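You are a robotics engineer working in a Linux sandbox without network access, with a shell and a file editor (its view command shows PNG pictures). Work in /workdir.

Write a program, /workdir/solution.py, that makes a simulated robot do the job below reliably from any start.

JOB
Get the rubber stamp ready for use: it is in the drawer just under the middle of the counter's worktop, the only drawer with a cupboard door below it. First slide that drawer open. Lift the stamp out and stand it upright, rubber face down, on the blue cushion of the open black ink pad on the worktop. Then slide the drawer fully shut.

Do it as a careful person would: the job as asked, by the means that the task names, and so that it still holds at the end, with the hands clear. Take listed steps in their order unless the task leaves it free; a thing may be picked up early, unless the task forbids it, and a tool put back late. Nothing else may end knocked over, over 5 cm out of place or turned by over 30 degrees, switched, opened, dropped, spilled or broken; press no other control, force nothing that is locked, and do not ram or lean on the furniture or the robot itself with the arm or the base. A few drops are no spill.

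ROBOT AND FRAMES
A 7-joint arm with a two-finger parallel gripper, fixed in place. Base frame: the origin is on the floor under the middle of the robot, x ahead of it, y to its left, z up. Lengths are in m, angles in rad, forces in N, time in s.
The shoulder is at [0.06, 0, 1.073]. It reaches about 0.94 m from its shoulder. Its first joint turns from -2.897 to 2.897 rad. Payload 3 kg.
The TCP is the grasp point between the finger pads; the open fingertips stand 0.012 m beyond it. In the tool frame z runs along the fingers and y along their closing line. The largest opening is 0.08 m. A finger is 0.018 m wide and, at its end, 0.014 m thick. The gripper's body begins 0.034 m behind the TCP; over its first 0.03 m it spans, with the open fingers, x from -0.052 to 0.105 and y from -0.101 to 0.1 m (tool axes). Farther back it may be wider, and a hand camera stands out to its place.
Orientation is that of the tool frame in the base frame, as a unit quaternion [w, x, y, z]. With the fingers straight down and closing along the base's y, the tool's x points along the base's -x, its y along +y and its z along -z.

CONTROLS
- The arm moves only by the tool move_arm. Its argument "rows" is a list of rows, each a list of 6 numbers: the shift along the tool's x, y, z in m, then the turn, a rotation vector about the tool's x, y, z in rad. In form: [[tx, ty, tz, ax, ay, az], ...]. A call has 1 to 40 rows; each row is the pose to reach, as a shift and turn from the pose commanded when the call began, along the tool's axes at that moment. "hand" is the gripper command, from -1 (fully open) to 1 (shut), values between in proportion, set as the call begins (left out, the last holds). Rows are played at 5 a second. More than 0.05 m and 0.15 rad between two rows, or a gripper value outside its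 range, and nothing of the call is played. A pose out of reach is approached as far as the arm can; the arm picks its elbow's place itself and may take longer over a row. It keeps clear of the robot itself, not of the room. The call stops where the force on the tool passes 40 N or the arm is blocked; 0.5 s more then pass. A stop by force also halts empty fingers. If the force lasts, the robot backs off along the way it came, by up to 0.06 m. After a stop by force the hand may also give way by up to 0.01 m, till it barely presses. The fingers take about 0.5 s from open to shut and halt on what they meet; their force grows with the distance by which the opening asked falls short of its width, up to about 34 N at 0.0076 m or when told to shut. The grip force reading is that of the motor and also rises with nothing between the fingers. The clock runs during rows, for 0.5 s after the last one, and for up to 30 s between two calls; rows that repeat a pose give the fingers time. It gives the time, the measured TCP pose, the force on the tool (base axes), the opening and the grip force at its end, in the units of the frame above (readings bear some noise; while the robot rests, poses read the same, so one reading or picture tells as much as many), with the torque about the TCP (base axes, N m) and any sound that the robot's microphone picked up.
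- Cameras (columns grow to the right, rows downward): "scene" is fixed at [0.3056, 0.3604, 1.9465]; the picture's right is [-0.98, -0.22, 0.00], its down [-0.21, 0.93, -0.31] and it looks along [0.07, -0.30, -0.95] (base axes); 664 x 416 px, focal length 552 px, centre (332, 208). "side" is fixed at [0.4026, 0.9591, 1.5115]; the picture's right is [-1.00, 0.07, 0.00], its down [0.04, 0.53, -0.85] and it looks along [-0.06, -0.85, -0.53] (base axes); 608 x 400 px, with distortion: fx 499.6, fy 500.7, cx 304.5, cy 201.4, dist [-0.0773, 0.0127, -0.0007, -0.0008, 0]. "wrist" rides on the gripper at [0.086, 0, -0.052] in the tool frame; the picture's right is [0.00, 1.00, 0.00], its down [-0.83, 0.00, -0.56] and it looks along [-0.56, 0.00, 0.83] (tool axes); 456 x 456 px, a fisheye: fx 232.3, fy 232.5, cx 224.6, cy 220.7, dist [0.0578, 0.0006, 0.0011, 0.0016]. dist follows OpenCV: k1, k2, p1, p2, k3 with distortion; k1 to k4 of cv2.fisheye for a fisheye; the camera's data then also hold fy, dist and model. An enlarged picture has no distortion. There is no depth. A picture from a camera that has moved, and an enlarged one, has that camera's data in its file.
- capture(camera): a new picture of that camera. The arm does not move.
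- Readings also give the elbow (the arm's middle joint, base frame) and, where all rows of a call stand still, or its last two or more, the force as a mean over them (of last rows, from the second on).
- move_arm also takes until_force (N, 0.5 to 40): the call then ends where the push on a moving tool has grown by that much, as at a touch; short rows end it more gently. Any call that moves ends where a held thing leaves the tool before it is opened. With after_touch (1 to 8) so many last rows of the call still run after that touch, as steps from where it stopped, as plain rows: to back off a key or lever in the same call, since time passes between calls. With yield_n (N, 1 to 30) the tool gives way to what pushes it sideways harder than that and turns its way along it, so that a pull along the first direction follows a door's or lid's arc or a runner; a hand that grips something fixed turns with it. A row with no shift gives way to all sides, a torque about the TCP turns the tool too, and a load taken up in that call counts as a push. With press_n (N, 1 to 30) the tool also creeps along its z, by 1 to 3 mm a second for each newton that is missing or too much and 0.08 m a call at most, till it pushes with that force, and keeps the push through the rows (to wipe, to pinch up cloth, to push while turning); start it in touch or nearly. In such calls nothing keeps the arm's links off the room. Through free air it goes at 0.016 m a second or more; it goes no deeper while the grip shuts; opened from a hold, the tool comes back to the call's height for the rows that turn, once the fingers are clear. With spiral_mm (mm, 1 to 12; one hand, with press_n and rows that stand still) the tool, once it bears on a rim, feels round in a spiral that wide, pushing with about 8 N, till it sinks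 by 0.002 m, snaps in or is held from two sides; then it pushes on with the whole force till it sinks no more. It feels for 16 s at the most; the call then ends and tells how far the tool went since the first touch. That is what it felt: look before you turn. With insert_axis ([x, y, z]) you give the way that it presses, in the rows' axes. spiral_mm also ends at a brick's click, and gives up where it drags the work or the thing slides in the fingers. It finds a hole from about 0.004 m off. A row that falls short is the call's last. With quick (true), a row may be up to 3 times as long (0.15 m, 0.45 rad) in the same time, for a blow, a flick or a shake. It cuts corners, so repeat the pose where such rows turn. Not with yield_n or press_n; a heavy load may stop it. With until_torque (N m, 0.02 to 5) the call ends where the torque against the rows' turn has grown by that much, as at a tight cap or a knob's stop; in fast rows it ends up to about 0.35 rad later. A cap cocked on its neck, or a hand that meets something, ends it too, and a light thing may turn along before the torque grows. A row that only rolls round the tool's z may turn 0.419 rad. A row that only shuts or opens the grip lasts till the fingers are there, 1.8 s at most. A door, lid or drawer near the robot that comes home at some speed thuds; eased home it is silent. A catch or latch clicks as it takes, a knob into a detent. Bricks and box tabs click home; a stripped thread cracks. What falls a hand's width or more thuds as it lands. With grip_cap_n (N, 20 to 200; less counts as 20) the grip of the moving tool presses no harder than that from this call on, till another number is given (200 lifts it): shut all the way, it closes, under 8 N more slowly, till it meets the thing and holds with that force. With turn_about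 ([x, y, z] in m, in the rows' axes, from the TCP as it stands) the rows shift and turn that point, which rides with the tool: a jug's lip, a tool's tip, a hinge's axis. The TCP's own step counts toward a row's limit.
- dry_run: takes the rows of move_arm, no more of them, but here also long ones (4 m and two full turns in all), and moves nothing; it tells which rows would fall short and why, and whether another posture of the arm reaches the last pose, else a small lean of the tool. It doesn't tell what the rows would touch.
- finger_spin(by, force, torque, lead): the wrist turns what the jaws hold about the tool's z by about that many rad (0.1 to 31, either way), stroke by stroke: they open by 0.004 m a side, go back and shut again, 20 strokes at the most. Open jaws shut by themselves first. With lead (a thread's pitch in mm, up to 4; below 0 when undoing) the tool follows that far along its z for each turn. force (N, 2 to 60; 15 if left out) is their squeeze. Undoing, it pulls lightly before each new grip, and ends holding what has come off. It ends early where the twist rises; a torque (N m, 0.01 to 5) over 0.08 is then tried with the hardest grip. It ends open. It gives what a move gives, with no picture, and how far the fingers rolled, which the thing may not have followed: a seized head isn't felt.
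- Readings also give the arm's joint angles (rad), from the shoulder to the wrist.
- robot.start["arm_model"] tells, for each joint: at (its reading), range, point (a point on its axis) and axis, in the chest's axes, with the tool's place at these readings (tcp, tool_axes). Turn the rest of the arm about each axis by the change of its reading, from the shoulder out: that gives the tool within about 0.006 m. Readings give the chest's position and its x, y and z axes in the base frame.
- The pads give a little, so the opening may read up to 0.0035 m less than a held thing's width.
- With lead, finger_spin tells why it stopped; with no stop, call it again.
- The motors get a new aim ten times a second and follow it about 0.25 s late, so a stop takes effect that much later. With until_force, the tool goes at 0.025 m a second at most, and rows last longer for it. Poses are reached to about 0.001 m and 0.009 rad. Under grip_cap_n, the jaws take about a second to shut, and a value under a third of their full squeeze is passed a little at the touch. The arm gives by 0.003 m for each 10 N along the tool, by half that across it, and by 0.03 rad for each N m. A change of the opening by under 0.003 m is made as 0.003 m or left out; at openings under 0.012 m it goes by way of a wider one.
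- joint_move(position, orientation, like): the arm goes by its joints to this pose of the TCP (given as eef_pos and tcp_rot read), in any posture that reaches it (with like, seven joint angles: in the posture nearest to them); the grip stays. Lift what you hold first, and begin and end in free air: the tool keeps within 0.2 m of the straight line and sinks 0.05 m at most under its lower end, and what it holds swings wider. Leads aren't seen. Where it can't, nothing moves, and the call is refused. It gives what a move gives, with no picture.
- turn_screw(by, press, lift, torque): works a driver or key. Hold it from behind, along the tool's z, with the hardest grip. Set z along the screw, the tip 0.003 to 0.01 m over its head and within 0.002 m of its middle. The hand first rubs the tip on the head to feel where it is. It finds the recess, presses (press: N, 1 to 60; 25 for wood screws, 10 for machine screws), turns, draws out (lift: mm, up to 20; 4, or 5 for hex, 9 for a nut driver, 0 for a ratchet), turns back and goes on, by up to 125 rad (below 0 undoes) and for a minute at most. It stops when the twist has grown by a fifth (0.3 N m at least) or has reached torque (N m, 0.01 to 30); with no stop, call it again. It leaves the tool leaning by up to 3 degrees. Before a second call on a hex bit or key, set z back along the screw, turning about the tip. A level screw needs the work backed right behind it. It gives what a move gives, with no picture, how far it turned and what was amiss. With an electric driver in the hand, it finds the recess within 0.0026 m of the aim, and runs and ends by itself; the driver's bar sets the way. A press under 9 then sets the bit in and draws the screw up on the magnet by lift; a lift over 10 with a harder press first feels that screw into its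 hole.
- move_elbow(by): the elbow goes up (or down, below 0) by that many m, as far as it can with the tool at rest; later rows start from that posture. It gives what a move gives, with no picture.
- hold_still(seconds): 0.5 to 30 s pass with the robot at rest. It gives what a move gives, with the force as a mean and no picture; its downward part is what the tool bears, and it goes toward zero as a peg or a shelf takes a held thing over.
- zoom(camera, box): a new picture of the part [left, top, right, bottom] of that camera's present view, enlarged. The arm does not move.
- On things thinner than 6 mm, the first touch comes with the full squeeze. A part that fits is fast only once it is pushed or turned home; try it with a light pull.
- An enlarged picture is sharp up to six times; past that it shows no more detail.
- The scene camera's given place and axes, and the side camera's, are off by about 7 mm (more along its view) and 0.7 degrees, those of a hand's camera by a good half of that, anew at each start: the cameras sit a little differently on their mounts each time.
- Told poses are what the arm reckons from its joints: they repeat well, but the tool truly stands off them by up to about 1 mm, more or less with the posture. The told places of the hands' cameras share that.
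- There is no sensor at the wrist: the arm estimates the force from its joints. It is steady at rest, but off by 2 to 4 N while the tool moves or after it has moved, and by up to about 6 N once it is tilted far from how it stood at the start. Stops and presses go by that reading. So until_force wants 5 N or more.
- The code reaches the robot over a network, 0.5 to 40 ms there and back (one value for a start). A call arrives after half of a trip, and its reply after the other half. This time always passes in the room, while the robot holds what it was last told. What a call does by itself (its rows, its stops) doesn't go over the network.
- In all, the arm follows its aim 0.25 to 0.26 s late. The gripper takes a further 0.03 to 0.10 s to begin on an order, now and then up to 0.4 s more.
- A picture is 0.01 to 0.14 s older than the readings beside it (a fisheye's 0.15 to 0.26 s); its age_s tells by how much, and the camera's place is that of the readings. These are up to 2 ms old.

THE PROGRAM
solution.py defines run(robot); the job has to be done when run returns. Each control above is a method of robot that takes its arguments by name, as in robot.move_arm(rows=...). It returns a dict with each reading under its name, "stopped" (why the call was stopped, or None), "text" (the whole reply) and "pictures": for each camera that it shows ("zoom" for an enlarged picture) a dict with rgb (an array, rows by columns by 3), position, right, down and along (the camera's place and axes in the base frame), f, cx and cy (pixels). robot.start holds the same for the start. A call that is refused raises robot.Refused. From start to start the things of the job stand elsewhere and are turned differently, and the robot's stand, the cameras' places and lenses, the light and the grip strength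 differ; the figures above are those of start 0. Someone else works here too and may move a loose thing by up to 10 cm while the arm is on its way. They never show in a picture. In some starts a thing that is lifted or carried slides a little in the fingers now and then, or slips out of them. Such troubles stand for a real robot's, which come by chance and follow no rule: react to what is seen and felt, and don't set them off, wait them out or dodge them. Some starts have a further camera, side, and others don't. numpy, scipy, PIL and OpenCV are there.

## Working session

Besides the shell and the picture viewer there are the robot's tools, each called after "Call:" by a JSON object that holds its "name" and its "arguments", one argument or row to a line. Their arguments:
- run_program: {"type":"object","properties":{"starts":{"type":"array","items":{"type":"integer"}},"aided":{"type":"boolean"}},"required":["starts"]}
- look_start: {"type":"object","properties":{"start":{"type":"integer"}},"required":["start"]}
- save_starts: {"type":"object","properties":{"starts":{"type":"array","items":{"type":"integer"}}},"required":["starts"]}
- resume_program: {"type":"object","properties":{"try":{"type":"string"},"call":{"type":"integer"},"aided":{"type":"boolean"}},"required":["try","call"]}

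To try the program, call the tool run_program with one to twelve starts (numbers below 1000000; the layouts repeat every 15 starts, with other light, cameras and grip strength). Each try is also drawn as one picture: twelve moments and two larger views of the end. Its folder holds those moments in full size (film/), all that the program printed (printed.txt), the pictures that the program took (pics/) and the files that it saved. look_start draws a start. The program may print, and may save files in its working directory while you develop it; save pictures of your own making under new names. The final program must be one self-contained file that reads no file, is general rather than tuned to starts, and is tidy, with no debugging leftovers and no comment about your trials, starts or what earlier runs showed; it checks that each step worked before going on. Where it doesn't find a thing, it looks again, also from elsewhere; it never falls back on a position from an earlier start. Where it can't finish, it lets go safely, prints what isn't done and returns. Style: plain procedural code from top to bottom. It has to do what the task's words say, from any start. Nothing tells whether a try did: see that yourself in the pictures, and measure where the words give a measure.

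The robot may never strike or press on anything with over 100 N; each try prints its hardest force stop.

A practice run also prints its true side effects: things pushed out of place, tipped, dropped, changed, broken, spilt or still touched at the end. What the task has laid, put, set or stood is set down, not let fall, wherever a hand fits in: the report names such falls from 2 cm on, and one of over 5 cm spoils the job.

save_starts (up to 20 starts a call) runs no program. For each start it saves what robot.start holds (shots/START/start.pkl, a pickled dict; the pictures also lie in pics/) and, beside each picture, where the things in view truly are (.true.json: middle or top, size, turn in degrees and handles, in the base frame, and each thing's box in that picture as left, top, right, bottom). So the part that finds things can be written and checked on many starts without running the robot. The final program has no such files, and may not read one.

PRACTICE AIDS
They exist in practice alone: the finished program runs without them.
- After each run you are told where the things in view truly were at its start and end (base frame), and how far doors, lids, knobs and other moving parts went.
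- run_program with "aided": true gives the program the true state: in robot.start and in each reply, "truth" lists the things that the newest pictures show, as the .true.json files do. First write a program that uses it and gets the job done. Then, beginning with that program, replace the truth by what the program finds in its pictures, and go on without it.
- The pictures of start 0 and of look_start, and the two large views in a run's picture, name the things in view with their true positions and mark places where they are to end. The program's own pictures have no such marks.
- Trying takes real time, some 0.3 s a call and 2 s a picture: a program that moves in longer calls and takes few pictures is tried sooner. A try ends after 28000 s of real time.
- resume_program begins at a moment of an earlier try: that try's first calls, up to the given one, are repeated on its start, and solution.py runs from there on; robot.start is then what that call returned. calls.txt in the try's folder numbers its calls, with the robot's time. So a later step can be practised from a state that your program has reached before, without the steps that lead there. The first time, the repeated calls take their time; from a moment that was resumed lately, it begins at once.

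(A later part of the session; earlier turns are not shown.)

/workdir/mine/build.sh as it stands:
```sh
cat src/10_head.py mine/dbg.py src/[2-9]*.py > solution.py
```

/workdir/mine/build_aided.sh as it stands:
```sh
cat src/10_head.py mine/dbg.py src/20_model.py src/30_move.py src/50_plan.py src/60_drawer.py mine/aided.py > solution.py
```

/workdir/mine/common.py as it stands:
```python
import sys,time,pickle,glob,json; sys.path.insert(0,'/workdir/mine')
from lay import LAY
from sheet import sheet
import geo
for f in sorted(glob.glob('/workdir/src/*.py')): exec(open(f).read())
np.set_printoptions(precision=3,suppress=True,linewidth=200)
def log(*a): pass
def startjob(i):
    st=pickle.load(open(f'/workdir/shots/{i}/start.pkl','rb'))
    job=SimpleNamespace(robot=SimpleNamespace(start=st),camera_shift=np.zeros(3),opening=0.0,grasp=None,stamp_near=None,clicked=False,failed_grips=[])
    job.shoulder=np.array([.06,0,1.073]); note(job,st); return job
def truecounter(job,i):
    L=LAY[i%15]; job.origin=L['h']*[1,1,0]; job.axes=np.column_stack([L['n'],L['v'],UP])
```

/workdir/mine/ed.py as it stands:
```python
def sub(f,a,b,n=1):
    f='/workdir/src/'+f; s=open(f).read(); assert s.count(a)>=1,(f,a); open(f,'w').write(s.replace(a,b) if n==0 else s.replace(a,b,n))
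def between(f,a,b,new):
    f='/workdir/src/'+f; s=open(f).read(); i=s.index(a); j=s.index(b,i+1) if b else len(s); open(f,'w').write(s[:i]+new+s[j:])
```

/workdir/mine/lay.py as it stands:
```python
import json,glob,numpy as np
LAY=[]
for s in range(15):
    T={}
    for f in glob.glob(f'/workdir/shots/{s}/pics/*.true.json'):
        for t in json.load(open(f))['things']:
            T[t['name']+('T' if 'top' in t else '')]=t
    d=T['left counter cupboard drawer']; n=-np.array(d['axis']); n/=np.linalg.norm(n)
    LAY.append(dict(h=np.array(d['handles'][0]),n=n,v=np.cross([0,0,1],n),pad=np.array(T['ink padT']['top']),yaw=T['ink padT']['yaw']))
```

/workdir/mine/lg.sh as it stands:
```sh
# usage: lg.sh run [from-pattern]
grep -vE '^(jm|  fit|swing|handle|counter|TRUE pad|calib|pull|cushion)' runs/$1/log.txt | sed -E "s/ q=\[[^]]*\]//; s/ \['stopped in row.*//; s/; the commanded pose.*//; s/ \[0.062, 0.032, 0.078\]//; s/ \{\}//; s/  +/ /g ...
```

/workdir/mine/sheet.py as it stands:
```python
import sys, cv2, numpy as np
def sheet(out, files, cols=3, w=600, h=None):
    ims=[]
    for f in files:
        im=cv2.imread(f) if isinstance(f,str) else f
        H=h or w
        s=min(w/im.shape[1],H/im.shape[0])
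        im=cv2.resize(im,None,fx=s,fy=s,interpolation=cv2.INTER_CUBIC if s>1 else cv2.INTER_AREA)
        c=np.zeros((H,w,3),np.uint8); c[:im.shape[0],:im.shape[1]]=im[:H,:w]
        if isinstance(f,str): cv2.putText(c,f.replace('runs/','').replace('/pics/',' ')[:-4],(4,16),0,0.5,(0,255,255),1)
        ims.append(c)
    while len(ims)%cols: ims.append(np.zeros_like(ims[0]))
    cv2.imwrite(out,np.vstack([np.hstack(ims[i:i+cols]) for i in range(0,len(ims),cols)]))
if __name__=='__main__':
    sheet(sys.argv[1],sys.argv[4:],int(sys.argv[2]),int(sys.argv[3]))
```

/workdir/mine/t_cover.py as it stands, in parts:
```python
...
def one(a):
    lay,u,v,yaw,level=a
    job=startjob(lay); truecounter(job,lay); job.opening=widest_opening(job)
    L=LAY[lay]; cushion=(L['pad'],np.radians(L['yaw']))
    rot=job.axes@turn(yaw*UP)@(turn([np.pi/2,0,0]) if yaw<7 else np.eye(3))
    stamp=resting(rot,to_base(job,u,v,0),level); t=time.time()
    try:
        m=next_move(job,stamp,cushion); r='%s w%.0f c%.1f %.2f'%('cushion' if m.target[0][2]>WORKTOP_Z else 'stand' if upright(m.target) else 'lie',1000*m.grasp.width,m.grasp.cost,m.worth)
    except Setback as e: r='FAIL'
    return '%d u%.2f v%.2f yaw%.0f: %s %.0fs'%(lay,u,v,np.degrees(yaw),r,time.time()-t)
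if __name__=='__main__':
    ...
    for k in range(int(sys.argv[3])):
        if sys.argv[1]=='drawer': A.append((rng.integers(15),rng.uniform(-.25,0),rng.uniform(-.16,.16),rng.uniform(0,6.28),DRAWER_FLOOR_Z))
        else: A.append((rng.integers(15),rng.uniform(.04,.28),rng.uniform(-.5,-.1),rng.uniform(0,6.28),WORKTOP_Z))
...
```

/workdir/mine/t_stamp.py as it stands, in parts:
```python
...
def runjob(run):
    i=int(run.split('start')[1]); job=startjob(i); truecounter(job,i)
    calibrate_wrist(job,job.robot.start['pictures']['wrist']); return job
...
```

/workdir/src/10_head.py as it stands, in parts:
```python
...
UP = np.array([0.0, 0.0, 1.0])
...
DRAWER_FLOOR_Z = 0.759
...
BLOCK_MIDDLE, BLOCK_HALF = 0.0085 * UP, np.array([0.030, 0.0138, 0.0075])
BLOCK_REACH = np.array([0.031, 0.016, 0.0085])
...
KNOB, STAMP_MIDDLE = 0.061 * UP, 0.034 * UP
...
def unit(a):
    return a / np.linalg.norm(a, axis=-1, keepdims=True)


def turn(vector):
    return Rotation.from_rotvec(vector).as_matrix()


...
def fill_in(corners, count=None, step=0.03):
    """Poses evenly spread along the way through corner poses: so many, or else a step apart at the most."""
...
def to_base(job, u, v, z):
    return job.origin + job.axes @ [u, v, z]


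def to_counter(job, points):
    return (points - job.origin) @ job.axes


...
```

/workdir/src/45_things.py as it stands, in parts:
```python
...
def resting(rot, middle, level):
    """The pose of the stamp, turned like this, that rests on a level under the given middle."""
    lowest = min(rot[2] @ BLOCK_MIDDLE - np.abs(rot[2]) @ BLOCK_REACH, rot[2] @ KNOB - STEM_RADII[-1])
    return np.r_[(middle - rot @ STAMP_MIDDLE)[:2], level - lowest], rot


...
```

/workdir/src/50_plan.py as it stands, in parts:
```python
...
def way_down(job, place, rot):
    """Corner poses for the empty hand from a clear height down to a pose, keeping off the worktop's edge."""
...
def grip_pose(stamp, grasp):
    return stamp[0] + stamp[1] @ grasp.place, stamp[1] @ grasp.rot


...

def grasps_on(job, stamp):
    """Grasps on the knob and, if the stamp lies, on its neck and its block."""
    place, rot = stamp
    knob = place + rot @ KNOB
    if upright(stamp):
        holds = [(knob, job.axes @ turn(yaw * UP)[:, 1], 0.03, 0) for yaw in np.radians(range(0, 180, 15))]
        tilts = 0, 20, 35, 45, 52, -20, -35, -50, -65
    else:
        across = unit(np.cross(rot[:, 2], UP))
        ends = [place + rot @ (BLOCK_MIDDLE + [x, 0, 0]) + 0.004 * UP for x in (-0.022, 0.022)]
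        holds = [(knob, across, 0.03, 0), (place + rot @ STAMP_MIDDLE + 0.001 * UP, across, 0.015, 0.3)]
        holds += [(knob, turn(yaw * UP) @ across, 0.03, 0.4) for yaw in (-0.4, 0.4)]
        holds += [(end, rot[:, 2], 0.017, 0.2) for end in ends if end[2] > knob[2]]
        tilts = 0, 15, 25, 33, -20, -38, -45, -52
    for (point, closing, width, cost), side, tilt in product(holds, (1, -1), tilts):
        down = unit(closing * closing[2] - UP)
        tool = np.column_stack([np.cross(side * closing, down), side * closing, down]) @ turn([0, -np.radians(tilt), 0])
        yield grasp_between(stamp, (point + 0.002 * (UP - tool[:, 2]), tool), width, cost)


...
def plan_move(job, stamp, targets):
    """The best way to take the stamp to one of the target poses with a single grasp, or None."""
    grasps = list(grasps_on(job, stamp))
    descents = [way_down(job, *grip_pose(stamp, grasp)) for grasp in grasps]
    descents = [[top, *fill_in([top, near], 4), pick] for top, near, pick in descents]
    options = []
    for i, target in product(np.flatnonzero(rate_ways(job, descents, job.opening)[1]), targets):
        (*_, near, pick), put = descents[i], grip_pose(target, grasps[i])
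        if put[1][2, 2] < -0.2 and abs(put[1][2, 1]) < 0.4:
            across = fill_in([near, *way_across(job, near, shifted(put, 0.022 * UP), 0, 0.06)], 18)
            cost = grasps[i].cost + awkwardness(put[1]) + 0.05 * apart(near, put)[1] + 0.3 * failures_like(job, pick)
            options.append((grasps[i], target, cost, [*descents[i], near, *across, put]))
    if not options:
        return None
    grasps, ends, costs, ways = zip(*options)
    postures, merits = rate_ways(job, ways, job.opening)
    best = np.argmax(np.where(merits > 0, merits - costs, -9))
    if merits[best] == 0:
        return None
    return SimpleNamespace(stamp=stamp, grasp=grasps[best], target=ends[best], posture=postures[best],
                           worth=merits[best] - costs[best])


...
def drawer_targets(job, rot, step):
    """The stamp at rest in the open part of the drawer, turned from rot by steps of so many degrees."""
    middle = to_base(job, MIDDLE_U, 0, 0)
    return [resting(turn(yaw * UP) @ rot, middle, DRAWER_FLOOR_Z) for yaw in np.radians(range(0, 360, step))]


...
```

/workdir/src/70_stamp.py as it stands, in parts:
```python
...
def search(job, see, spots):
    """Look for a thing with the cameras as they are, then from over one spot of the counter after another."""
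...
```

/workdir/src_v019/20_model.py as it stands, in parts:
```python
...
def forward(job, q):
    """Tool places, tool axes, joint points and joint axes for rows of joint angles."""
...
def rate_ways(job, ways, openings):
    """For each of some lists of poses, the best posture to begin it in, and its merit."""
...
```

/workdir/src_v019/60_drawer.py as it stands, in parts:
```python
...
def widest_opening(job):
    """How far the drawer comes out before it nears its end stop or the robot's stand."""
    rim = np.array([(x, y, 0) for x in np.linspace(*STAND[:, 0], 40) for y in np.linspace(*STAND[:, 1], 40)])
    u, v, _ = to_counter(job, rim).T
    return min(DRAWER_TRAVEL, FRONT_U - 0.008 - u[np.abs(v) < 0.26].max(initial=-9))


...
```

Call:
{"name": "run_program", "arguments": {
  "starts": [57,58,59,60,61,62],
  "aided": true
}}

```text
start 57: the program ran to its end; ended at 155 s after 78 calls; force stops 0; side effects: none; picture: runs/020_start57/film.png
truly, at the start (base frame, m): left counter cupboard drawer middle [0.676, 0.598, 0.779], slid to 0.0 (shut 0.0, open 0.475); ink pad top [0.838, 0.219, 0.924], turned 172.0 degrees
truly, at the end (base frame, m): left counter cupboard drawer middle [0.676, 0.598, 0.779], slid to -0.0 (shut 0.0, open 0.475); rubber stamp middle [0.838, 0.221, 0.963], turned 174.0 degrees; ink pad top [0.838, 0.219, 0.924], turned 172.0 degrees; kitchen scale tare button middle [0.542, 0.495, 0.929], slid to -0.0 (shut 0.0, open 0.002); kitchen scale middle [0.628, 0.55, 0.919], turned -90.0 degrees; scoop middle [0.578, 0.88, 0.931], turned -90.0 degrees
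truly, parts that move: left counter cupboard drawer slides from 0 (shut) to 475 (open) mm: 0 at the start, 0 to 447.7 on the way, -0 at the end; kitchen scale tare button slides from 0 (shut) to 2 (open) mm: -0 at the start, -0 to -0 on the way, -0 at the end; left counter cupboard door turns from 0 (shut) to 94 (open) degrees: 0 at the start, 0 to 0 on the way, 0 at the end; cash box lid turns from 0 (shut) to 105 (open) degrees: -0 at the start, -0 to -0 on the way, -0 at the end; cash box key turns from 0 (shut) to 90 (open) degrees: 0 at the start, 0 to 0 on the way, 0 at the end
Trying again: the stamp has moved
The stamp stands on the cushion and the drawer is shut.

start 58: the program ran to its end; ended at 196 s after 107 calls; force stops 0; side effects: none; picture: runs/020_start58/film.png
truly, at the start (base frame, m): left counter cupboard drawer middle [0.479, 0.83, 0.779], slid to 0.0 (shut 0.0, open 0.475); ink pad top [0.643, 0.587, 0.924], turned 61.0 degrees
truly, at the end (base frame, m): left counter cupboard drawer middle [0.479, 0.83, 0.779], slid to -0.0 (shut 0.0, open 0.475); rubber stamp middle [0.644, 0.589, 0.963], turned -119.0 degrees; ink pad top [0.643, 0.587, 0.924], turned 61.0 degrees; kitchen scale tare button middle [0.457, 0.663, 0.929], slid to -0.0 (shut 0.0, open 0.002); kitchen scale middle [0.479, 0.762, 0.919], turned -45.0 degrees; scoop middle [0.211, 0.96, 0.931], turned -45.0 degrees; ink pad middle [0.612, 0.605, 0.918], turned 61.0 degrees
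truly, parts that move: left counter cupboard drawer slides from 0 (shut) to 475 (open) mm: 0 at the start, 0 to 448.8 on the way, -0 at the end; kitchen scale tare button slides from 0 (shut) to 2 (open) mm: -0 at the start, -0 to -0 on the way, -0 at the end; left counter cupboard door turns from 0 (shut) to 94 (open) degrees: 0 at the start, 0 to 0 on the way, 0 at the end
Trying again: the stamp has moved
The stamp stands on the cushion and the drawer is shut.

start 59: the program ran to its end; ended at 150 s after 79 calls; force stops 0; side effects: none; picture: runs/020_start59/film.png
truly, at the start (base frame, m): left counter cupboard drawer middle [0.726, 0.547, 0.779], slid to 0.0 (shut 0.0, open 0.475); ink pad top [0.572, 0.307, 0.924], turned 153.0 degrees; ink pad middle [0.555, 0.275, 0.918], turned 153.0 degrees; kitchen scale tare button middle [0.592, 0.445, 0.929], slid to -0.0 (shut 0.0, open 0.002); kitchen scale middle [0.678, 0.5, 0.919], turned -90.0 degrees
truly, at the end (base frame, m): left counter cupboard drawer middle [0.725, 0.547, 0.779], slid to 0.0004 (shut 0.0, open 0.475); rubber stamp middle [0.572, 0.305, 0.963], turned -27.0 degrees; ink pad top [0.572, 0.307, 0.924], turned 153.0 degrees; kitchen scale tare button middle [0.592, 0.445, 0.929], slid to -0.0 (shut 0.0, open 0.002); kitchen scale middle [0.678, 0.5, 0.919], turned -90.0 degrees; ink pad middle [0.556, 0.275, 0.918], turned 153.0 degrees; scoop middle [0.628, 0.83, 0.931], turned -90.0 degrees
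truly, parts that move: left counter cupboard drawer slides from 0 (shut) to 475 (open) mm: 0 at the start, 0 to 463.4 on the way, 0.4 at the end; kitchen scale tare button slides from 0 (shut) to 2 (open) mm: -0 at the start, -0 to -0 on the way, -0 at the end; left counter cupboard door turns from 0 (shut) to 94 (open) degrees: 0 at the start, 0 to 0 on the way, 0 at the end
Trying again: the stamp has moved
The stamp stands on the cushion and the drawer is shut.

start 60: the program ran to its end; ended at 745 s after 305 calls; force stops 0; side effects: none; picture: runs/020_start60/film.png
truly, at the start (base frame, m): left counter cupboard drawer middle [0.876, 0.298, 0.779], slid to 0.0 (shut 0.0, open 0.475); ink pad top [0.737, -0.052, 0.924], turned -41.0 degrees
truly, at the end (base frame, m): left counter cupboard drawer middle [0.876, 0.298, 0.779], slid to -0.0 (shut 0.0, open 0.475); rubber stamp middle [0.736, -0.053, 0.963], turned 139.0 degrees; ink pad top [0.738, -0.053, 0.924], turned -41.0 degrees; kitchen scale tare button middle [0.742, 0.195, 0.929], slid to -0.0 (shut 0.0, open 0.002); kitchen scale middle [0.828, 0.25, 0.919], turned -90.0 degrees; scoop middle [0.778, 0.58, 0.931], turned -90.0 degrees; ink pad middle [0.762, -0.026, 0.918], turned -41.0 degrees
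truly, parts that move: left counter cupboard drawer slides from 0 (shut) to 475 (open) mm: 0 at the start, 0 to 463.7 on the way, -0 at the end; kitchen scale tare button slides from 0 (shut) to 2 (open) mm: -0 at the start, -0 to -0 on the way, -0 at the end; left counter cupboard door turns from 0 (shut) to 94 (open) degrees: 0 at the start, 0 to 0 on the way, 0 at the end; middle counter cupboard door turns from 0 (shut) to 94 (open) degrees: 0 at the start, 0 to 0 on the way, 0 at the end; cash box key turns from 0 (shut) to 90 (open) degrees: 0 at the start, 0 to 0 on the way, 0 at the end
Trying again: the stamp has moved
Trying again: stopped in row 10: the held thing left the tool; the commanded pose is now the measured one
Trying again: stopped in row 15: the held thing left the tool; the commanded pose is now the measured one
Trying again: the hand met something on its way to the stamp
Trying again: the hand met something on its way to the stamp
Trying again: the hand met something on its way to the stamp
Trying again: the hand met something on its way to the stamp
Trying again: stopped in row 3: the held thing left the tool; the commanded pose is now the measured one
Trying again: the hand met something on its way to the stamp
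The stamp stands on the cushion and the drawer is shut.

start 61: the program ran to its end; ended at 148 s after 79 calls; force stops 0; side effects: none; picture: runs/020_start61/film.png
truly, at the start (base frame, m): left counter cupboard drawer middle [0.9, -0.126, 0.779], slid to 0.0 (shut 0.0, open 0.475); ink pad top [0.606, -0.173, 0.924], turned -138.0 degrees; ink pad middle [0.63, -0.2, 0.918], turned -138.0 degrees; coin middle [0.373, -0.444, 0.911], turned -125.0 degrees; coin middle [0.345, -0.501, 0.911], turned -175.0 degrees; coin middle [0.409, -0.522, 0.911], turned 135.0 degrees; kitchen scale tare button middle [0.733, -0.104, 0.929], slid to -0.0 (shut 0.0, open 0.002)
truly, at the end (base frame, m): left counter cupboard drawer middle [0.9, -0.126, 0.779], slid to 0.0 (shut 0.0, open 0.475); rubber stamp middle [0.605, -0.174, 0.963], turned 43.0 degrees; ink pad top [0.606, -0.173, 0.924], turned -138.0 degrees; kitchen scale tare button middle [0.733, -0.104, 0.929], slid to -0.0 (shut 0.0, open 0.002); kitchen scale middle [0.833, -0.126, 0.919], turned -135.0 degrees; ink pad middle [0.631, -0.2, 0.918], turned -138.0 degrees; scoop middle [1.031, 0.143, 0.931], turned -135.0 degrees
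truly, parts that move: left counter cupboard drawer slides from 0 (shut) to 475 (open) mm: 0 at the start, 0 to 462.6 on the way, 0 at the end; kitchen scale tare button slides from 0 (shut) to 2 (open) mm: -0 at the start, -0 to -0 on the way, -0 at the end; left counter cupboard door turns from 0 (shut) to 94 (open) degrees: 0 at the start, 0 to 0 on the way, 0 at the end
Trying again: the stamp has moved
The stamp stands on the cushion and the drawer is shut.

start 62: the program ran to its end; ended at 144 s after 76 calls; force stops 0; side effects: none; picture: runs/020_start62/film.png
truly, at the start (base frame, m): left counter cupboard drawer middle [0.726, 0.547, 0.779], slid to 0.0 (shut 0.0, open 0.475); ink pad top [0.736, 0.194, 0.924], turned -141.0 degrees; coin middle [0.578, -0.05, 0.911], turned -80.0 degrees; coin middle [0.598, -0.11, 0.911], turned -130.0 degrees; coin middle [0.658, -0.08, 0.911], turned 180.0 degrees
truly, at the end (base frame, m): left counter cupboard drawer middle [0.726, 0.547, 0.779], slid to 0.0 (shut 0.0, open 0.475); rubber stamp middle [0.736, 0.195, 0.963], turned -140.0 degrees; ink pad top [0.736, 0.194, 0.924], turned -141.0 degrees; kitchen scale tare button middle [0.592, 0.445, 0.929], slid to -0.0 (shut 0.0, open 0.002); kitchen scale middle [0.678, 0.5, 0.919], turned -90.0 degrees; scoop middle [0.628, 0.83, 0.931], turned -90.0 degrees
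truly, parts that move: left counter cupboard drawer slides from 0 (shut) to 475 (open) mm: 0 at the start, 0 to 462.3 on the way, 0 at the end; kitchen scale tare button slides from 0 (shut) to 2 (open) mm: -0 at the start, -0 to -0 on the way, -0 at the end; left counter cupboard door turns from 0 (shut) to 94 (open) degrees: 0 at the start, 0 to 0 on the way, 0 at the end; cash box key turns from 0 (shut) to 90 (open) degrees: 0 at the start, 0 to 0 on the way, 0 at the end; cash box lid turns from 0 (shut) to 105 (open) degrees: -0 at the start, -0 to -0 on the way, -0 at the end
Trying again: the stamp has moved
The stamp stands on the cushion and the drawer is shut.
```

```bash
cd /workdir; sh mine/build.sh; sh mine/lg.sh 020_start60 175 | grep -E '^(MOVE|TRUE round|again|setdown|TRUE down|TRUE gripped)|left the|until_force.: 8' | sed -E 's/ knob in tool.*//; s/stopped in row ([0-9]+): the force.*/STOP \1/; s/\{.until_force.: 8\}//'
```

```text
TRUE round [0.309, 0.344, 0.798] [[0.309, 0.344, 0.82]] -47.0000 0
MOVE [ 0.19 -0.289 0.924] 1.0000 0.5598 0.0300 [ 0.588 -0.269 0.026 2.351 0.34 1.581 0.518]
TRUE round [0.309, 0.344, 0.798] [[0.309, 0.344, 0.82]] -47.0000 0
MOVE [ 0.208 -0.297 0.924] 1.0000 0.7623 0.0300 [ 0.817 -0.158 0.026 2.217 0.195 1.383 -2.632]
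again [ 1.208 -0.419 0.045] 0.0021 0.9329
go [0.31 0.345 0.824]  -> t=85.9 [0.3101, 0.3448, 0.8237] F=[1.1, 3.1, -1.0] gap=0.0602 
TRUE gripped [0.309, 0.344, 0.799] [[0.309, 0.344, 0.82]] -47.0000 0
go [0.82 0.03 1.012] -> t=90.9 [0.4675, 0.2912, 0.8979] F=[0.3, 0.4, -1.2] gap=0.0 stopped in row 10: the held thing left the tool
TRUE round [0.453, 0.377, 0.782] [[0.441, 0.393, 0.775]] 127.0000 108
MOVE [-0.14 -0.025 0.794] -0.3253 0.8878 0.0300 [ 0.69 -0.01 0.02 2.097 0.301 1.062 -1.672]
again [-1.505 -0.522 0.168] 0.0282 0.9214
go [0.44 0.394 0.779]  -> t=139.7 [0.4389, 0.394, 0.778] F=[-0.2, -0.2, -1.1] gap=0.0499 
TRUE gripped [0.453, 0.376, 0.782] [[0.44, 0.392, 0.775]] 129.0000 108
again [-0.678 0.417 -0.347] 0.0200 0.9345
setdown [-0.001 -0. -0. ]
TRUE down [0.466, 0.294, 0.782] [[0.453, 0.31, 0.775]] 127.0000 109
TRUE round [0.466, 0.293, 0.782] [[0.453, 0.31, 0.775]] 128.0000 108
MOVE [-0.16 0. 0.759] 1.0000 -0.2943 0.0300 [ 1.011 0.039 0.019 2.122 -0.84 1.455 -0.902]
again [-0.874 2.428 0.013] 0.0093 0.9243
go [0.452 0.313 0.778]  -> t=198.4 [0.4516, 0.3122, 0.7777] F=[-3.7, 0.8, 1.6] gap=0.0499 
TRUE gripped [0.466, 0.293, 0.782] [[0.453, 0.31, 0.775]] 128.0000 109
go [0.469 0.289 0.842] -> t=204.3 [0.4674, 0.2912, 0.8621] F=[-2.6, 0.1, 1.0] gap=0.0 stopped in row 15: the held thing left the tool
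TRUE round [0.526, 0.187, 0.782] [[0.535, 0.168, 0.775]] 116.0000 108
MOVE [-0.174 0.029 0.794] -0.3256 0.3446 0.0150 [ 0.691 -0.058 -0.032 2.188 -0.689 1.255 -1.061]
again [-1.545 2.387 0.075] 0.0066 0.8784
go [0.523 0.193 0.788]  -> t=250.8 [0.5215, 0.1949, 0.7914] F=[-2.5, 1.2, -2.3] gap=0.0355 STOP 9
TRUE round [0.527, 0.185, 0.782] [[0.536, 0.166, 0.775]] 116.0000 108
MOVE [-0.174 0.029 0.794] -0.3258 0.1435 0.0300 [ 0.632 -0.074 -0.033 2.21 -0.709 1.218 -1.096]
again [-0.642 1.258 0.044] 0.0033 0.9120
go [0.535 0.169 0.778]  -> t=293.9 [0.5287, 0.1837, 0.8004] F=[-1.9, 0.1, -0.2] gap=0.0504 STOP 5
TRUE round [0.528, 0.183, 0.782] [[0.537, 0.165, 0.775]] 116.0000 108
MOVE [-0.174 0.029 0.794] -0.3260 -0.0965 0.0150 [ 0.681 -0.057 -0.033 2.187 -0.69 1.252 -1.064]
again [-0.233 1.574 0.073] 0.0113 0.8929
go [0.526 0.19 0.788]  -> t=339.0 [0.5251, 0.1922, 0.792] F=[-0.4, 0.9, 0.3] gap=0.0355 STOP 9
TRUE round [0.529, 0.182, 0.782] [[0.538, 0.163, 0.775]] 116.0000 108
MOVE [-0.174 0.029 0.794] -0.3257 -0.1358 0.0150 [ 0.484 -0.117 0.031 2.221 -0.39 1.094 -1.314]
again [-0.687 0.193 0.074] 0.0080 0.9077
go [0.527 0.189 0.788]  -> t=385.2 [0.5267, 0.1894, 0.7927] F=[-0.9, 1.2, -0.7] gap=0.0355 STOP 9
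TRUE round [0.53, 0.182, 0.782] [[0.539, 0.163, 0.775]] 116.0000 108
MOVE [-0.174 0.029 0.794] -0.3261 -0.1971 0.0300 [ 0.669 -0.042 -0.029 2.198 -0.808 1.291 -1.018]
again [-0.216 3.841 0.065] 0.0068 0.8880
go [0.539 0.167 0.778]  -> t=432.1 [0.54, 0.1666, 0.7774] F=[-0.5, 2.3, 0.2] gap=0.0504 
TRUE gripped [0.547, 0.15, 0.782] [[0.556, 0.132, 0.775]] 116.0000 109
again [ 1.632 -1.075 -0.79 ] 0.0315 0.4949
setdown [0.002 0.001 0.015]
TRUE down [0.491, 0.249, 0.782] [[0.5, 0.23, 0.775]] 116.0000 108
TRUE round [0.491, 0.248, 0.782] [[0.5, 0.229, 0.775]] 116.0000 108
MOVE [-0.174 0.029 0.794] -0.3257 0.9800 0.0300 [ 0.51 -0.15 -0.031 2.244 -0.005 1.047 -1.537]
again [-0.424 0.09 -0.072] 0.0039 0.8943
go [0.5 0.231 0.778]  -> t=489.4 [0.5005, 0.2305, 0.7785] F=[-0.5, -0.8, -0.4] gap=0.0499 
TRUE gripped [0.491, 0.249, 0.782] [[0.501, 0.23, 0.775]] 117.0000 108
go [0.5 0.231 0.818] -> t=492.2 [0.5004, 0.2305, 0.8189] F=[-1.3, 1.7, -0.9] gap=0.0 stopped in row 3: the held thing left the tool
TRUE round [0.502, 0.229, 0.782] [[0.511, 0.211, 0.775]] 117.0000 108
MOVE [-0.175 0.029 0.794] -0.3249 0.7511 0.0300 [ 0.542 -0.121 0.036 2.224 -0.385 1.107 -1.282]
again [-2.757 2.463 -0.026] 0.0060 0.9158
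go [0.512 0.213 0.778]  -> t=539.2 [0.5098, 0.2172, 0.7909] F=[0.7, 2.4, 1.1] gap=0.0504 STOP 8
TRUE round [0.5, 0.23, 0.782] [[0.509, 0.211, 0.775]] 117.0000 108
MOVE [-0.174 0.029 0.794] -0.3260 0.7004 0.0170 [ 0.401 -0.132 -0.011 2.236 0.373 1.094 -0.26 ]
again [1.361 0.635 0.06 ] 0.0089 0.8342
go [0.492 0.249 0.82 ]  -> t=590.1 [0.4925, 0.2512, 0.8206] F=[-0.5, 0.6, 0.2] gap=0.0374 
TRUE gripped [0.499, 0.232, 0.783] [[0.508, 0.213, 0.776]] 117.0000 107
again [-1.449 0.871 -0.116] 0.0683 0.8216
setdown [ 0.001 0.002 -0.001]
TRUE down [0.469, 0.287, 0.783] [[0.479, 0.269, 0.775]] 113.0000 110
TRUE round [0.469, 0.287, 0.782] [[0.479, 0.269, 0.775]] 118.0000 108
MOVE [-0.16 0. 0.759] 1.0000 -0.3281 0.0300 [ 0.234 -0.004 -0.026 2.179 0.875 1.401 0.93 ]
again [ 0.878 -3.583 -0.032] 0.0041 0.9045
go [0.48 0.266 0.778]  -> t=648.2 [0.4806, 0.2667, 0.777] F=[-1.2, 0.0, 2.3] gap=0.0504 
TRUE gripped [0.47, 0.287, 0.782] [[0.479, 0.269, 0.775]] 118.0000 109
again [-0.381 -1.882 -1.871] 0.0623 0.8743
setdown [0.001 0. 0. ]
TRUE down [0.469, 0.294, 0.799] [[0.469, 0.294, 0.82]] 60.0000 0
TRUE round [0.469, 0.294, 0.798] [[0.469, 0.294, 0.82]] 60.0000 0
MOVE [ 0.105 -0.341 0.924] 1.0000 0.9311 0.0300 [ 0.601 -0.128 0.019 2.221 0.003 1.049 0.614]
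again [2.373 0.234 0.064] 0.0112 0.9389
go [0.471 0.294 0.824]  -> t=690.6 [0.4722, 0.2941, 0.8237] F=[0.8, 0.6, -0.9] gap=0.0598 
TRUE gripped [0.469, 0.294, 0.799] [[0.469, 0.294, 0.82]] 60.0000 0
again [-1.42 -2.092 -0.014] 0.0286 0.9371
setdown [-0. -0. -0.001]
TRUE down [0.736, -0.053, 0.963] [[0.736, -0.053, 0.985]] 139.0000 0
TRUE round [0.736, -0.053, 0.963] [[0.736, -0.053, 0.985]] 139.0000 0
```

View /workdir/runs/020_start60/film.png

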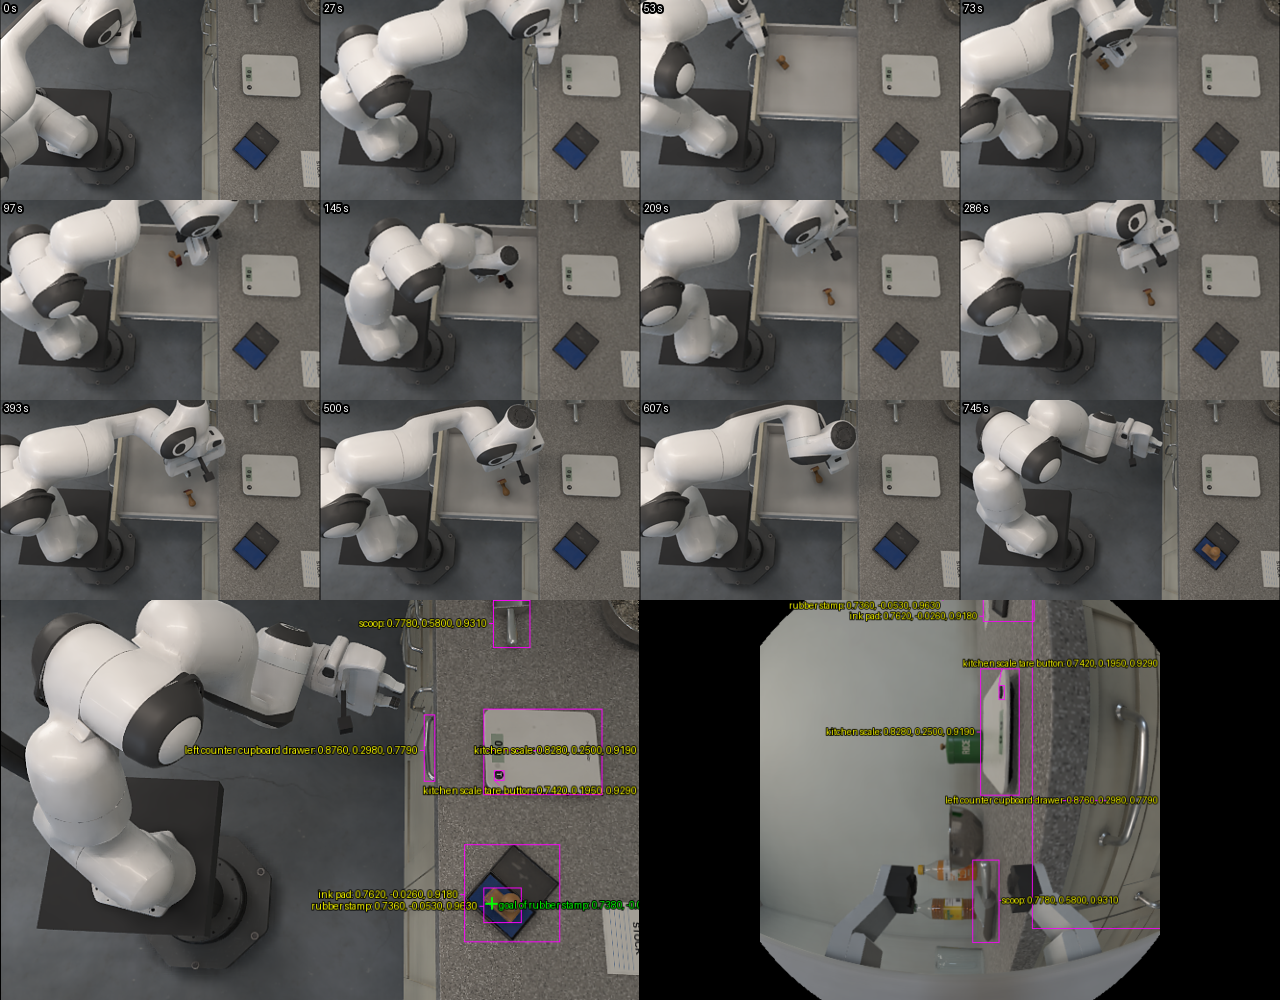

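```bash
cd /workdir; cat > /tmp/t3.py <<'EOF'
exec(open('mine/t_stamp.py').read().split("if __name__")[0])
run='runs/020_start60'; job=runjob(run); L=open(run+'/log.txt').read().split('\n')
pts=BLOCK_MIDDLE+BLOCK_REACH*np.array(list(product(np.linspace(-1,1,9),(-1,0,1),(-1,1))))
for l in L:
    if l.startswith('TRUE round'):
        c,k,yaw,tilt=re.search(r'TRUE round (\[.*?\]) (\[\[.*?\]\]) (\S+) (\S+)',l).groups(); c=np.array(eval(c)); k=np.array(eval(k))[0]
        z=unit(k-c); y=unit(np.cross(UP,z)+1e-9); rot=np.column_stack([np.cross(y,z),y,z]); st=(k-rot@KNOB,rot)
    if "'until_force': 8" in l and float(tilt)>95:
        q=np.array(eval(re.search(r'q=(\[.*?\])',l).group(1))); p=np.array(eval(re.search(r't=\S+ (\[.*?\])',l).group(1))); R=forward(job,q[None])[1][0]
        T=(st[0]+pts@st[1].T-p)@R; print('STOP' if 'stopped' in l else 'ok  ',l.split('t=')[1][:6],'deepest block point in tool mm',(1000*T[T[:,2].argmin()]).round(0))
EOF
python3 /tmp/t3.py
```

```text
Traceback (most recent call last):
  File "/tmp/t3.py", line 2, in <module>
    run='runs/020_start60'; job=runjob(run); L=open(run+'/log.txt').read().split('\n')
                                ~~~~~~^^^^^
  File "<string>", line 4, in runjob
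  File "<string>", line 9, in startjob
FileNotFoundError: [Errno 2] No such file or directory: '/workdir/shots/60/start.pkl'
```

```bash
cd /workdir; sed -i "s/job=runjob(run)/job=startjob(0)/" /tmp/t3.py; python3 /tmp/t3.py
```

```text
ok   139.7  deepest block point in tool mm [ 36. -15. -58.]
ok   198.4  deepest block point in tool mm [53. 17.  2.]
STOP 250.8  deepest block point in tool mm [  5.  15. -37.]
STOP 293.9  deepest block point in tool mm [ -9.  17. -36.]
STOP 339.0  deepest block point in tool mm [  6. -14. -36.]
STOP 385.2  deepest block point in tool mm [ -8.  17. -36.]
ok   432.1  deepest block point in tool mm [  1.  18. -65.]
ok   489.4  deepest block point in tool mm [-47. -15. -45.]
STOP 539.2  deepest block point in tool mm [-28.  17. -45.]
ok   590.1  deepest block point in tool mm [-13. -12.  -2.]
ok   648.2  deepest block point in tool mm [ 54. -17.   1.]
```

```bash
cd /workdir; cat > /tmp/e.py <<'EOF'
exec(open('/workdir/mine/ed.py').read())
sub('50_plan.py','''def grasps_on(''','''def fits_hand(grasp):
    """Whether the stamp's block stays clear of the gripper's body and of the fingers' sides."""
    edges = BLOCK_MIDDLE + BLOCK_REACH * list(product(np.linspace(-1, 1, 9), (-1, 0, 1), (-1, 1)))
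    x, y, z = ((edges - grasp.place) @ grasp.rot).T
    body = z < np.interp(x, [-0.03, -0.026, 0.026, 0.03], [-0.04, -0.029, -0.029, -0.052])
    fingers = (np.abs(x) < 0.011) & (np.abs(y) > grasp.width / 2 + 0.004) & (z < 0.013)
    return not (body | fingers).any()


def grasps_on(''')
sub('50_plan.py','grasps = list(grasps_on(job, stamp))','grasps = list(filter(fits_hand, grasps_on(job, stamp)))')
EOF
python3 /tmp/e.py; cat > /tmp/t4.py <<'EOF'
exec(open('mine/common.py').read())
job=startjob(0); truecounter(job,0)
for name,R in ('up',np.eye(3)),('side',turn([np.pi/2,0,0])),('end',turn([0,np.radians(109),0])):
    s=resting(R,to_base(job,-.16,0,0),DRAWER_FLOOR_Z); G=list(grasps_on(job,s)); ok=np.array([fits_hand(g) for g in G])
    print(name,ok.sum(),len(G))
    if name!='up':
        for row,g in zip(ok.reshape(-1,16),G[::16]): print('   ',g.width,g.cost,''.join('.#'[int(k)] for k in row))
EOF
python3 /tmp/t4.py
python3 - <<'EOF'
s=open('/workdir/mine/t_cover.py').read()
s=s.replace("(turn([np.pi/2,0,0]) if yaw<7 else np.eye(3))","(turn([np.pi/2,0,0]) if int(yaw*100)%3 else turn([0,np.radians(109),0]))").replace("'%d u%.2f","('side' if int(yaw*100)%3 else 'END ')+' %d u%.2f")
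open('/workdir/mine/t_cover.py','w').write(s)
EOF
time timeout 560 python3 mine/t_cover.py top 1 40
```

```text
up 216 216
side 76 96
    0.03 0 #####...########
    0.015 0.3 #####...##..####
    0.03 0.4 #####...###.####
    0.03 0.4 #####...###.####
    0.017 0.2 ##############..
    0.017 0.2 ######..########
end 45 96
    0.03 0 .###....#...####
    0.015 0.3 .###........####
    0.03 0.4 .###........####
    0.03 0.4 .###........####
    0.017 0.2 ################
    0.017 0.2 ................
END  11 u0.05 v-0.29 yaw165: cushion w30 c0.0 -0.29 1s| side 13 u0.05 v-0.24 yaw307: cushion w30 c0.0 -0.12 1s
side 13 u0.06 v-0.17 yaw59: cushion w30 c0.4 -0.57 1s| side 2 u0.09 v-0.39 yaw113: cushion w30 c0.0 -0.13 1s
END  4 u0.09 v-0.40 yaw270: lie w17 c0.2 0.70 24s   | END  5 u0.10 v-0.40 yaw26: lie w17 c0.2 0.62 21s    
END  13 u0.10 v-0.19 yaw76: lie w17 c0.2 0.67 21s   | side 3 u0.10 v-0.16 yaw183: cushion w30 c0.0 -0.11 1s
END  12 u0.11 v-0.50 yaw232: lie w17 c0.2 0.70 18s  | END  7 u0.11 v-0.33 yaw298: lie w17 c0.2 0.70 18s   
side 1 u0.12 v-0.27 yaw350: cushion w30 c0.0 -0.17 1s| side 6 u0.13 v-0.32 yaw132: cushion w30 c0.4 -0.55 0s
side 12 u0.13 v-0.37 yaw249: cushion w30 c0.0 -0.13 1s| END  3 u0.13 v-0.33 yaw239: lie w17 c0.2 0.70 23s   
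side 11 u0.14 v-0.50 yaw94: cushion w30 c0.0 -0.12 1s| side 2 u0.14 v-0.46 yaw228: cushion w30 c0.0 -0.11 1s
side 1 u0.15 v-0.45 yaw145: cushion w30 c0.0 -0.15 1s| side 13 u0.16 v-0.14 yaw152: lie w17 c0.2 0.31 46s  
END  0 u0.16 v-0.11 yaw346: lie w17 c0.2 0.58 21s   | side 8 u0.16 v-0.20 yaw53: cushion w30 c0.4 -0.56 1s
END  6 u0.17 v-0.37 yaw284: lie w17 c0.2 0.67 22s   | side 4 u0.17 v-0.42 yaw358: cushion w30 c0.0 -0.11 1s
side 3 u0.17 v-0.49 yaw271: cushion w30 c0.0 -0.14 1s| END  8 u0.18 v-0.16 yaw261: lie w17 c0.2 0.70 24s   
side 2 u0.18 v-0.49 yaw242: cushion w30 c0.0 -0.11 1s| END  2 u0.19 v-0.19 yaw221: lie w17 c0.2 0.70 19s   
side 10 u0.19 v-0.18 yaw347: cushion w30 c0.0 -0.18 2s| END  8 u0.20 v-0.19 yaw69: lie w17 c0.2 0.64 22s    
side 4 u0.21 v-0.28 yaw100: lie w30 c0.0 0.44 48s   | END  11 u0.21 v-0.24 yaw155: lie w17 c0.2 0.62 14s  
side 13 u0.22 v-0.22 yaw46: lie w17 c0.2 0.06 45s   | side 13 u0.23 v-0.20 yaw215: lie w17 c0.2 0.06 49s  
END  12 u0.23 v-0.42 yaw29: lie w17 c0.2 0.62 20s   | END  6 u0.24 v-0.15 yaw238: lie w17 c0.2 0.63 23s   
END  3 u0.24 v-0.39 yaw77: lie w17 c0.2 0.67 23s    | side 3 u0.25 v-0.15 yaw170: lie w17 c0.2 0.31 46s   
side 5 u0.25 v-0.25 yaw292: cushion w30 c0.0 -0.16 1s| side 11 u0.26 v-0.22 yaw180: cushion w30 c0.0 -0.15 1s
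side 7 u0.27 v-0.44 yaw341: lie w30 c0.0 0.44 53s   | END  10 u0.27 v-0.29 yaw42: lie w17 c0.2 0.44 22s   
real	5m24.771s
user	8m45.023s
sys	0m48.103s
```

```bash
cd /workdir; sed -i 's/rng.uniform(-.25,0),rng.uniform(-.16,.16)/rng.uniform(-.34,0.02),rng.uniform(-.17,.17)/' mine/t_cover.py; sed -i 's/    L=LAY\[lay\]; cushion/    u=max(u,0.11-job.opening)\n    L=LAY[lay]; cushion/' mine/t_cover.py; time timeout 575 python3 mine/t_cover.py drawer 5 44
```

```text
END  7 u-0.34 v-0.03 yaw227: lie w17 c0.2 -0.35 17s | END  13 u-0.33 v0.07 yaw0: stand w30 c0.0 -0.31 26s 
side 7 u-0.33 v-0.12 yaw77: FAIL 43s                | side 1 u-0.32 v0.17 yaw235: FAIL 47s                
side 8 u-0.32 v-0.10 yaw216: lie w17 c0.2 0.23 47s  | side 12 u-0.32 v-0.04 yaw147: stand w30 c0.0 0.12 4s
side 10 u-0.31 v0.12 yaw298: lie w17 c0.2 0.58 48s  | END  4 u-0.31 v0.12 yaw132: FAIL 22s                
END  5 u-0.30 v0.07 yaw229: lie w17 c0.2 0.67 16s   | END  6 u-0.29 v0.01 yaw93: lie w17 c0.2 0.70 26s    
side 14 u-0.27 v0.11 yaw57: stand w30 c0.0 0.27 8s  | END  11 u-0.24 v-0.05 yaw334: cushion w30 c0.0 -0.43 14s
side 0 u-0.26 v0.13 yaw182: lie w30 c0.0 0.66 46s   | side 0 u-0.26 v-0.02 yaw351: lie w17 c0.2 0.80 54s  
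END  4 u-0.25 v0.08 yaw243: lie w30 c0.0 0.94 25s   | side 7 u-0.24 v-0.02 yaw21: stand w30 c0.0 0.11 8s  
END  11 u-0.22 v0.10 yaw182: FAIL 12s               | side 6 u-0.20 v0.07 yaw123: lie w30 c0.0 0.87 53s   
side 9 u-0.20 v0.10 yaw70: stand w30 c0.0 0.15 8s   | side 10 u-0.20 v0.03 yaw265: stand w30 c0.0 0.16 8s 
side 13 u-0.16 v-0.02 yaw73: lie w30 c0.0 0.96 56s  | END  3 u-0.16 v-0.09 yaw5: lie w17 c0.2 0.52 24s    
side 8 u-0.14 v-0.13 yaw311: lie w17 c0.2 0.60 46s  | side 5 u-0.12 v0.15 yaw357: stand w30 c0.0 0.18 7s  
END  13 u-0.10 v-0.15 yaw200: lie w17 c0.2 -0.44 22s| side 11 u-0.10 v0.10 yaw339: stand w30 c0.0 0.03 4s 
side 8 u-0.09 v-0.01 yaw80: lie w30 c0.0 0.91 51s   | END  8 u-0.09 v0.07 yaw2: lie w30 c0.0 0.37 22s     
END  4 u-0.09 v-0.02 yaw287: lie w17 c0.2 0.70 25s  | END  12 u-0.08 v0.01 yaw114: lie w17 c0.2 0.63 20s  
END  2 u-0.05 v-0.04 yaw257: lie w17 c0.2 0.38 19s  | END  7 u-0.05 v-0.06 yaw54: lie w17 c0.2 0.00 18s   
side 10 u-0.05 v0.01 yaw103: lie w15 c0.3 0.20 48s  | END  9 u-0.05 v-0.12 yaw257: FAIL 21s               
END  2 u-0.04 v-0.04 yaw177: stand w30 c0.0 -0.30 22s| side 10 u-0.03 v-0.03 yaw199: lie w17 c0.2 0.49 46s 
END  0 u-0.03 v-0.06 yaw286: FAIL 22s               | side 4 u-0.03 v-0.09 yaw322: lie w17 c0.2 -0.54 45s 
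END  13 u-0.02 v-0.15 yaw244: FAIL 21s              | 
real	9m35.015s
user	0m0.663s
sys	0m0.112s
```

```bash
cd /workdir; cat > mine/t_drops.py <<'EOF'
exec(open('mine/common.py').read())
import re
for run in sorted(glob.glob('runs/0[12]*_start*')):
    try: L=open(run+'/log.txt').read().split('\n')
    except OSError: continue
    i=int(run.split('start')[1]); job=startjob(i%15); truecounter(job,i); at=None
    for l in L:
        if 'left the tool' in l and 't=' in l: at=to_counter(job,np.array(eval(re.search(r't=\S+ (\[.*?\])',l).group(1))))
        elif l.startswith('TRUE round') and at is not None:
            c,tilt=re.search(r'TRUE round (\[.*?\]) \[\[.*?\]\] \S+ (\S+)',l).groups(); c=to_counter(job,np.array(eval(c)))
            print(run[5:],'hand',at.round(2),'->',c.round(2),tilt); at=None
EOF
python3 mine/t_drops.py
```

```text
016_start6 hand [-0.14 -0.12  0.94] -> [-0.06 -0.14  0.78] 89
017_start29 hand [-0.16  0.    1.  ] -> [-0.23 -0.01  0.78] 89
017_start31 hand [-0.   -0.03  1.01] -> [-0.05 -0.04  0.78] 89
017_start31 hand [-0.09 -0.02  0.82] -> [-0.07 -0.03  0.78] 89
017_start31 hand [-0.16 -0.02  0.89] -> [-0.2   0.07  0.78] 89
017_start31 hand [-0.2   0.05  0.81] -> [-0.19  0.04  0.78] 89
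017_start6 hand [ 0.16 -0.33  1.01] -> [ 0.19 -0.28  0.93] 89
017_start6 hand [ 0.18 -0.26  1.01] -> [ 0.11 -0.26  0.93] 89
018_start41 hand [ 0.17 -0.22  1.01] -> [ 0.19 -0.18  0.93] 89
019_start51 hand [-0.14 -0.12  0.86] -> [-0.14 -0.12  0.8 ] 0
019_start51 hand [-0.12 -0.    1.01] -> [-0.32 -0.11  0.78] 89
019_start51 hand [-0.16  0.    0.85] -> [-0.2   0.01  0.78] 89
019_start54 hand [-0.16 -0.01  0.88] -> [-0.15 -0.01  0.8 ] 0
019_start56 hand [-0.12 -0.01  0.94] -> [-0.2  -0.07  0.78] 89
019_start56 hand [-0.16  0.    0.87] -> [-0.24 -0.08  0.78] 89
020_start60 hand [-0.16 -0.01  0.9 ] -> [-0.18  0.08  0.78] 108
020_start60 hand [-0.16 -0.01  0.86] -> [-0.1  -0.11  0.78] 108
020_start60 hand [-0.13 -0.07  0.82] -> [-0.13 -0.07  0.78] 108
```

```bash
cd /workdir; cat > /tmp/t5.py <<'EOF'
exec(open('mine/common.py').read())
for kind,lay,u,v,yaw in [('s',7,-.33,-.12,77),('s',1,-.32,.17,235),('e',4,-.31,.12,132),('e',11,-.22,.10,182),('e',9,-.05,-.12,257),('e',0,-.03,-.06,286),('e',13,-.02,-.15,244),('s',6,-.04,-.13,40),('s',6,-.02,0,0),('s',6,0,0,90),('s',6,0,0,270),('s',6,.02,0,200)]:
    job=startjob(lay); truecounter(job,lay); job.opening=widest_opening(job)
    rot=job.axes@turn(np.radians(yaw)*UP)@(turn([np.pi/2,0,0]) if kind=='s' else turn([0,np.radians(109),0]))
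    s=resting(rot,to_base(job,u,v,0),DRAWER_FLOOR_Z)
    G=list(filter(fits_hand,grasps_on(job,s)))
    De=[way_down(job,*grip_pose(s,g)) for g in G]; De=[[t,*fill_in([t,n],4),p] for t,n,p in De]
    m=rate_ways(job,De,job.opening)[1]
    mv=plan_move(job,s,drawer_targets(job,rot,45))
    print(kind,lay,u,v,yaw,'descents',(m>0).sum(),'best %.2f'%m.max(),'any-lie',mv and round(mv.worth,2))
EOF
python3 /tmp/t5.py
```

```text
s 7 -0.33 -0.12 77 descents 0 best 0.00 any-lie None
s 1 -0.32 0.17 235 descents 0 best 0.00 any-lie None
e 4 -0.31 0.12 132 descents 0 best 0.00 any-lie None
e 11 -0.22 0.1 182 descents 0 best 0.00 any-lie None
e 9 -0.05 -0.12 257 descents 0 best 0.00 any-lie None
e 0 -0.03 -0.06 286 descents 1 best 0.15 any-lie -0.28
e 13 -0.02 -0.15 244 descents 0 best 0.00 any-lie None
s 6 -0.04 -0.13 40 descents 0 best 0.00 any-lie None
s 6 -0.02 0 0 descents 4 best 0.83 any-lie 0.42
s 6 0 0 90 descents 0 best 0.00 any-lie None
s 6 0 0 270 descents 5 best 0.45 any-lie 0.24
s 6 0.02 0 200 descents 0 best 0.00 any-lie None
```

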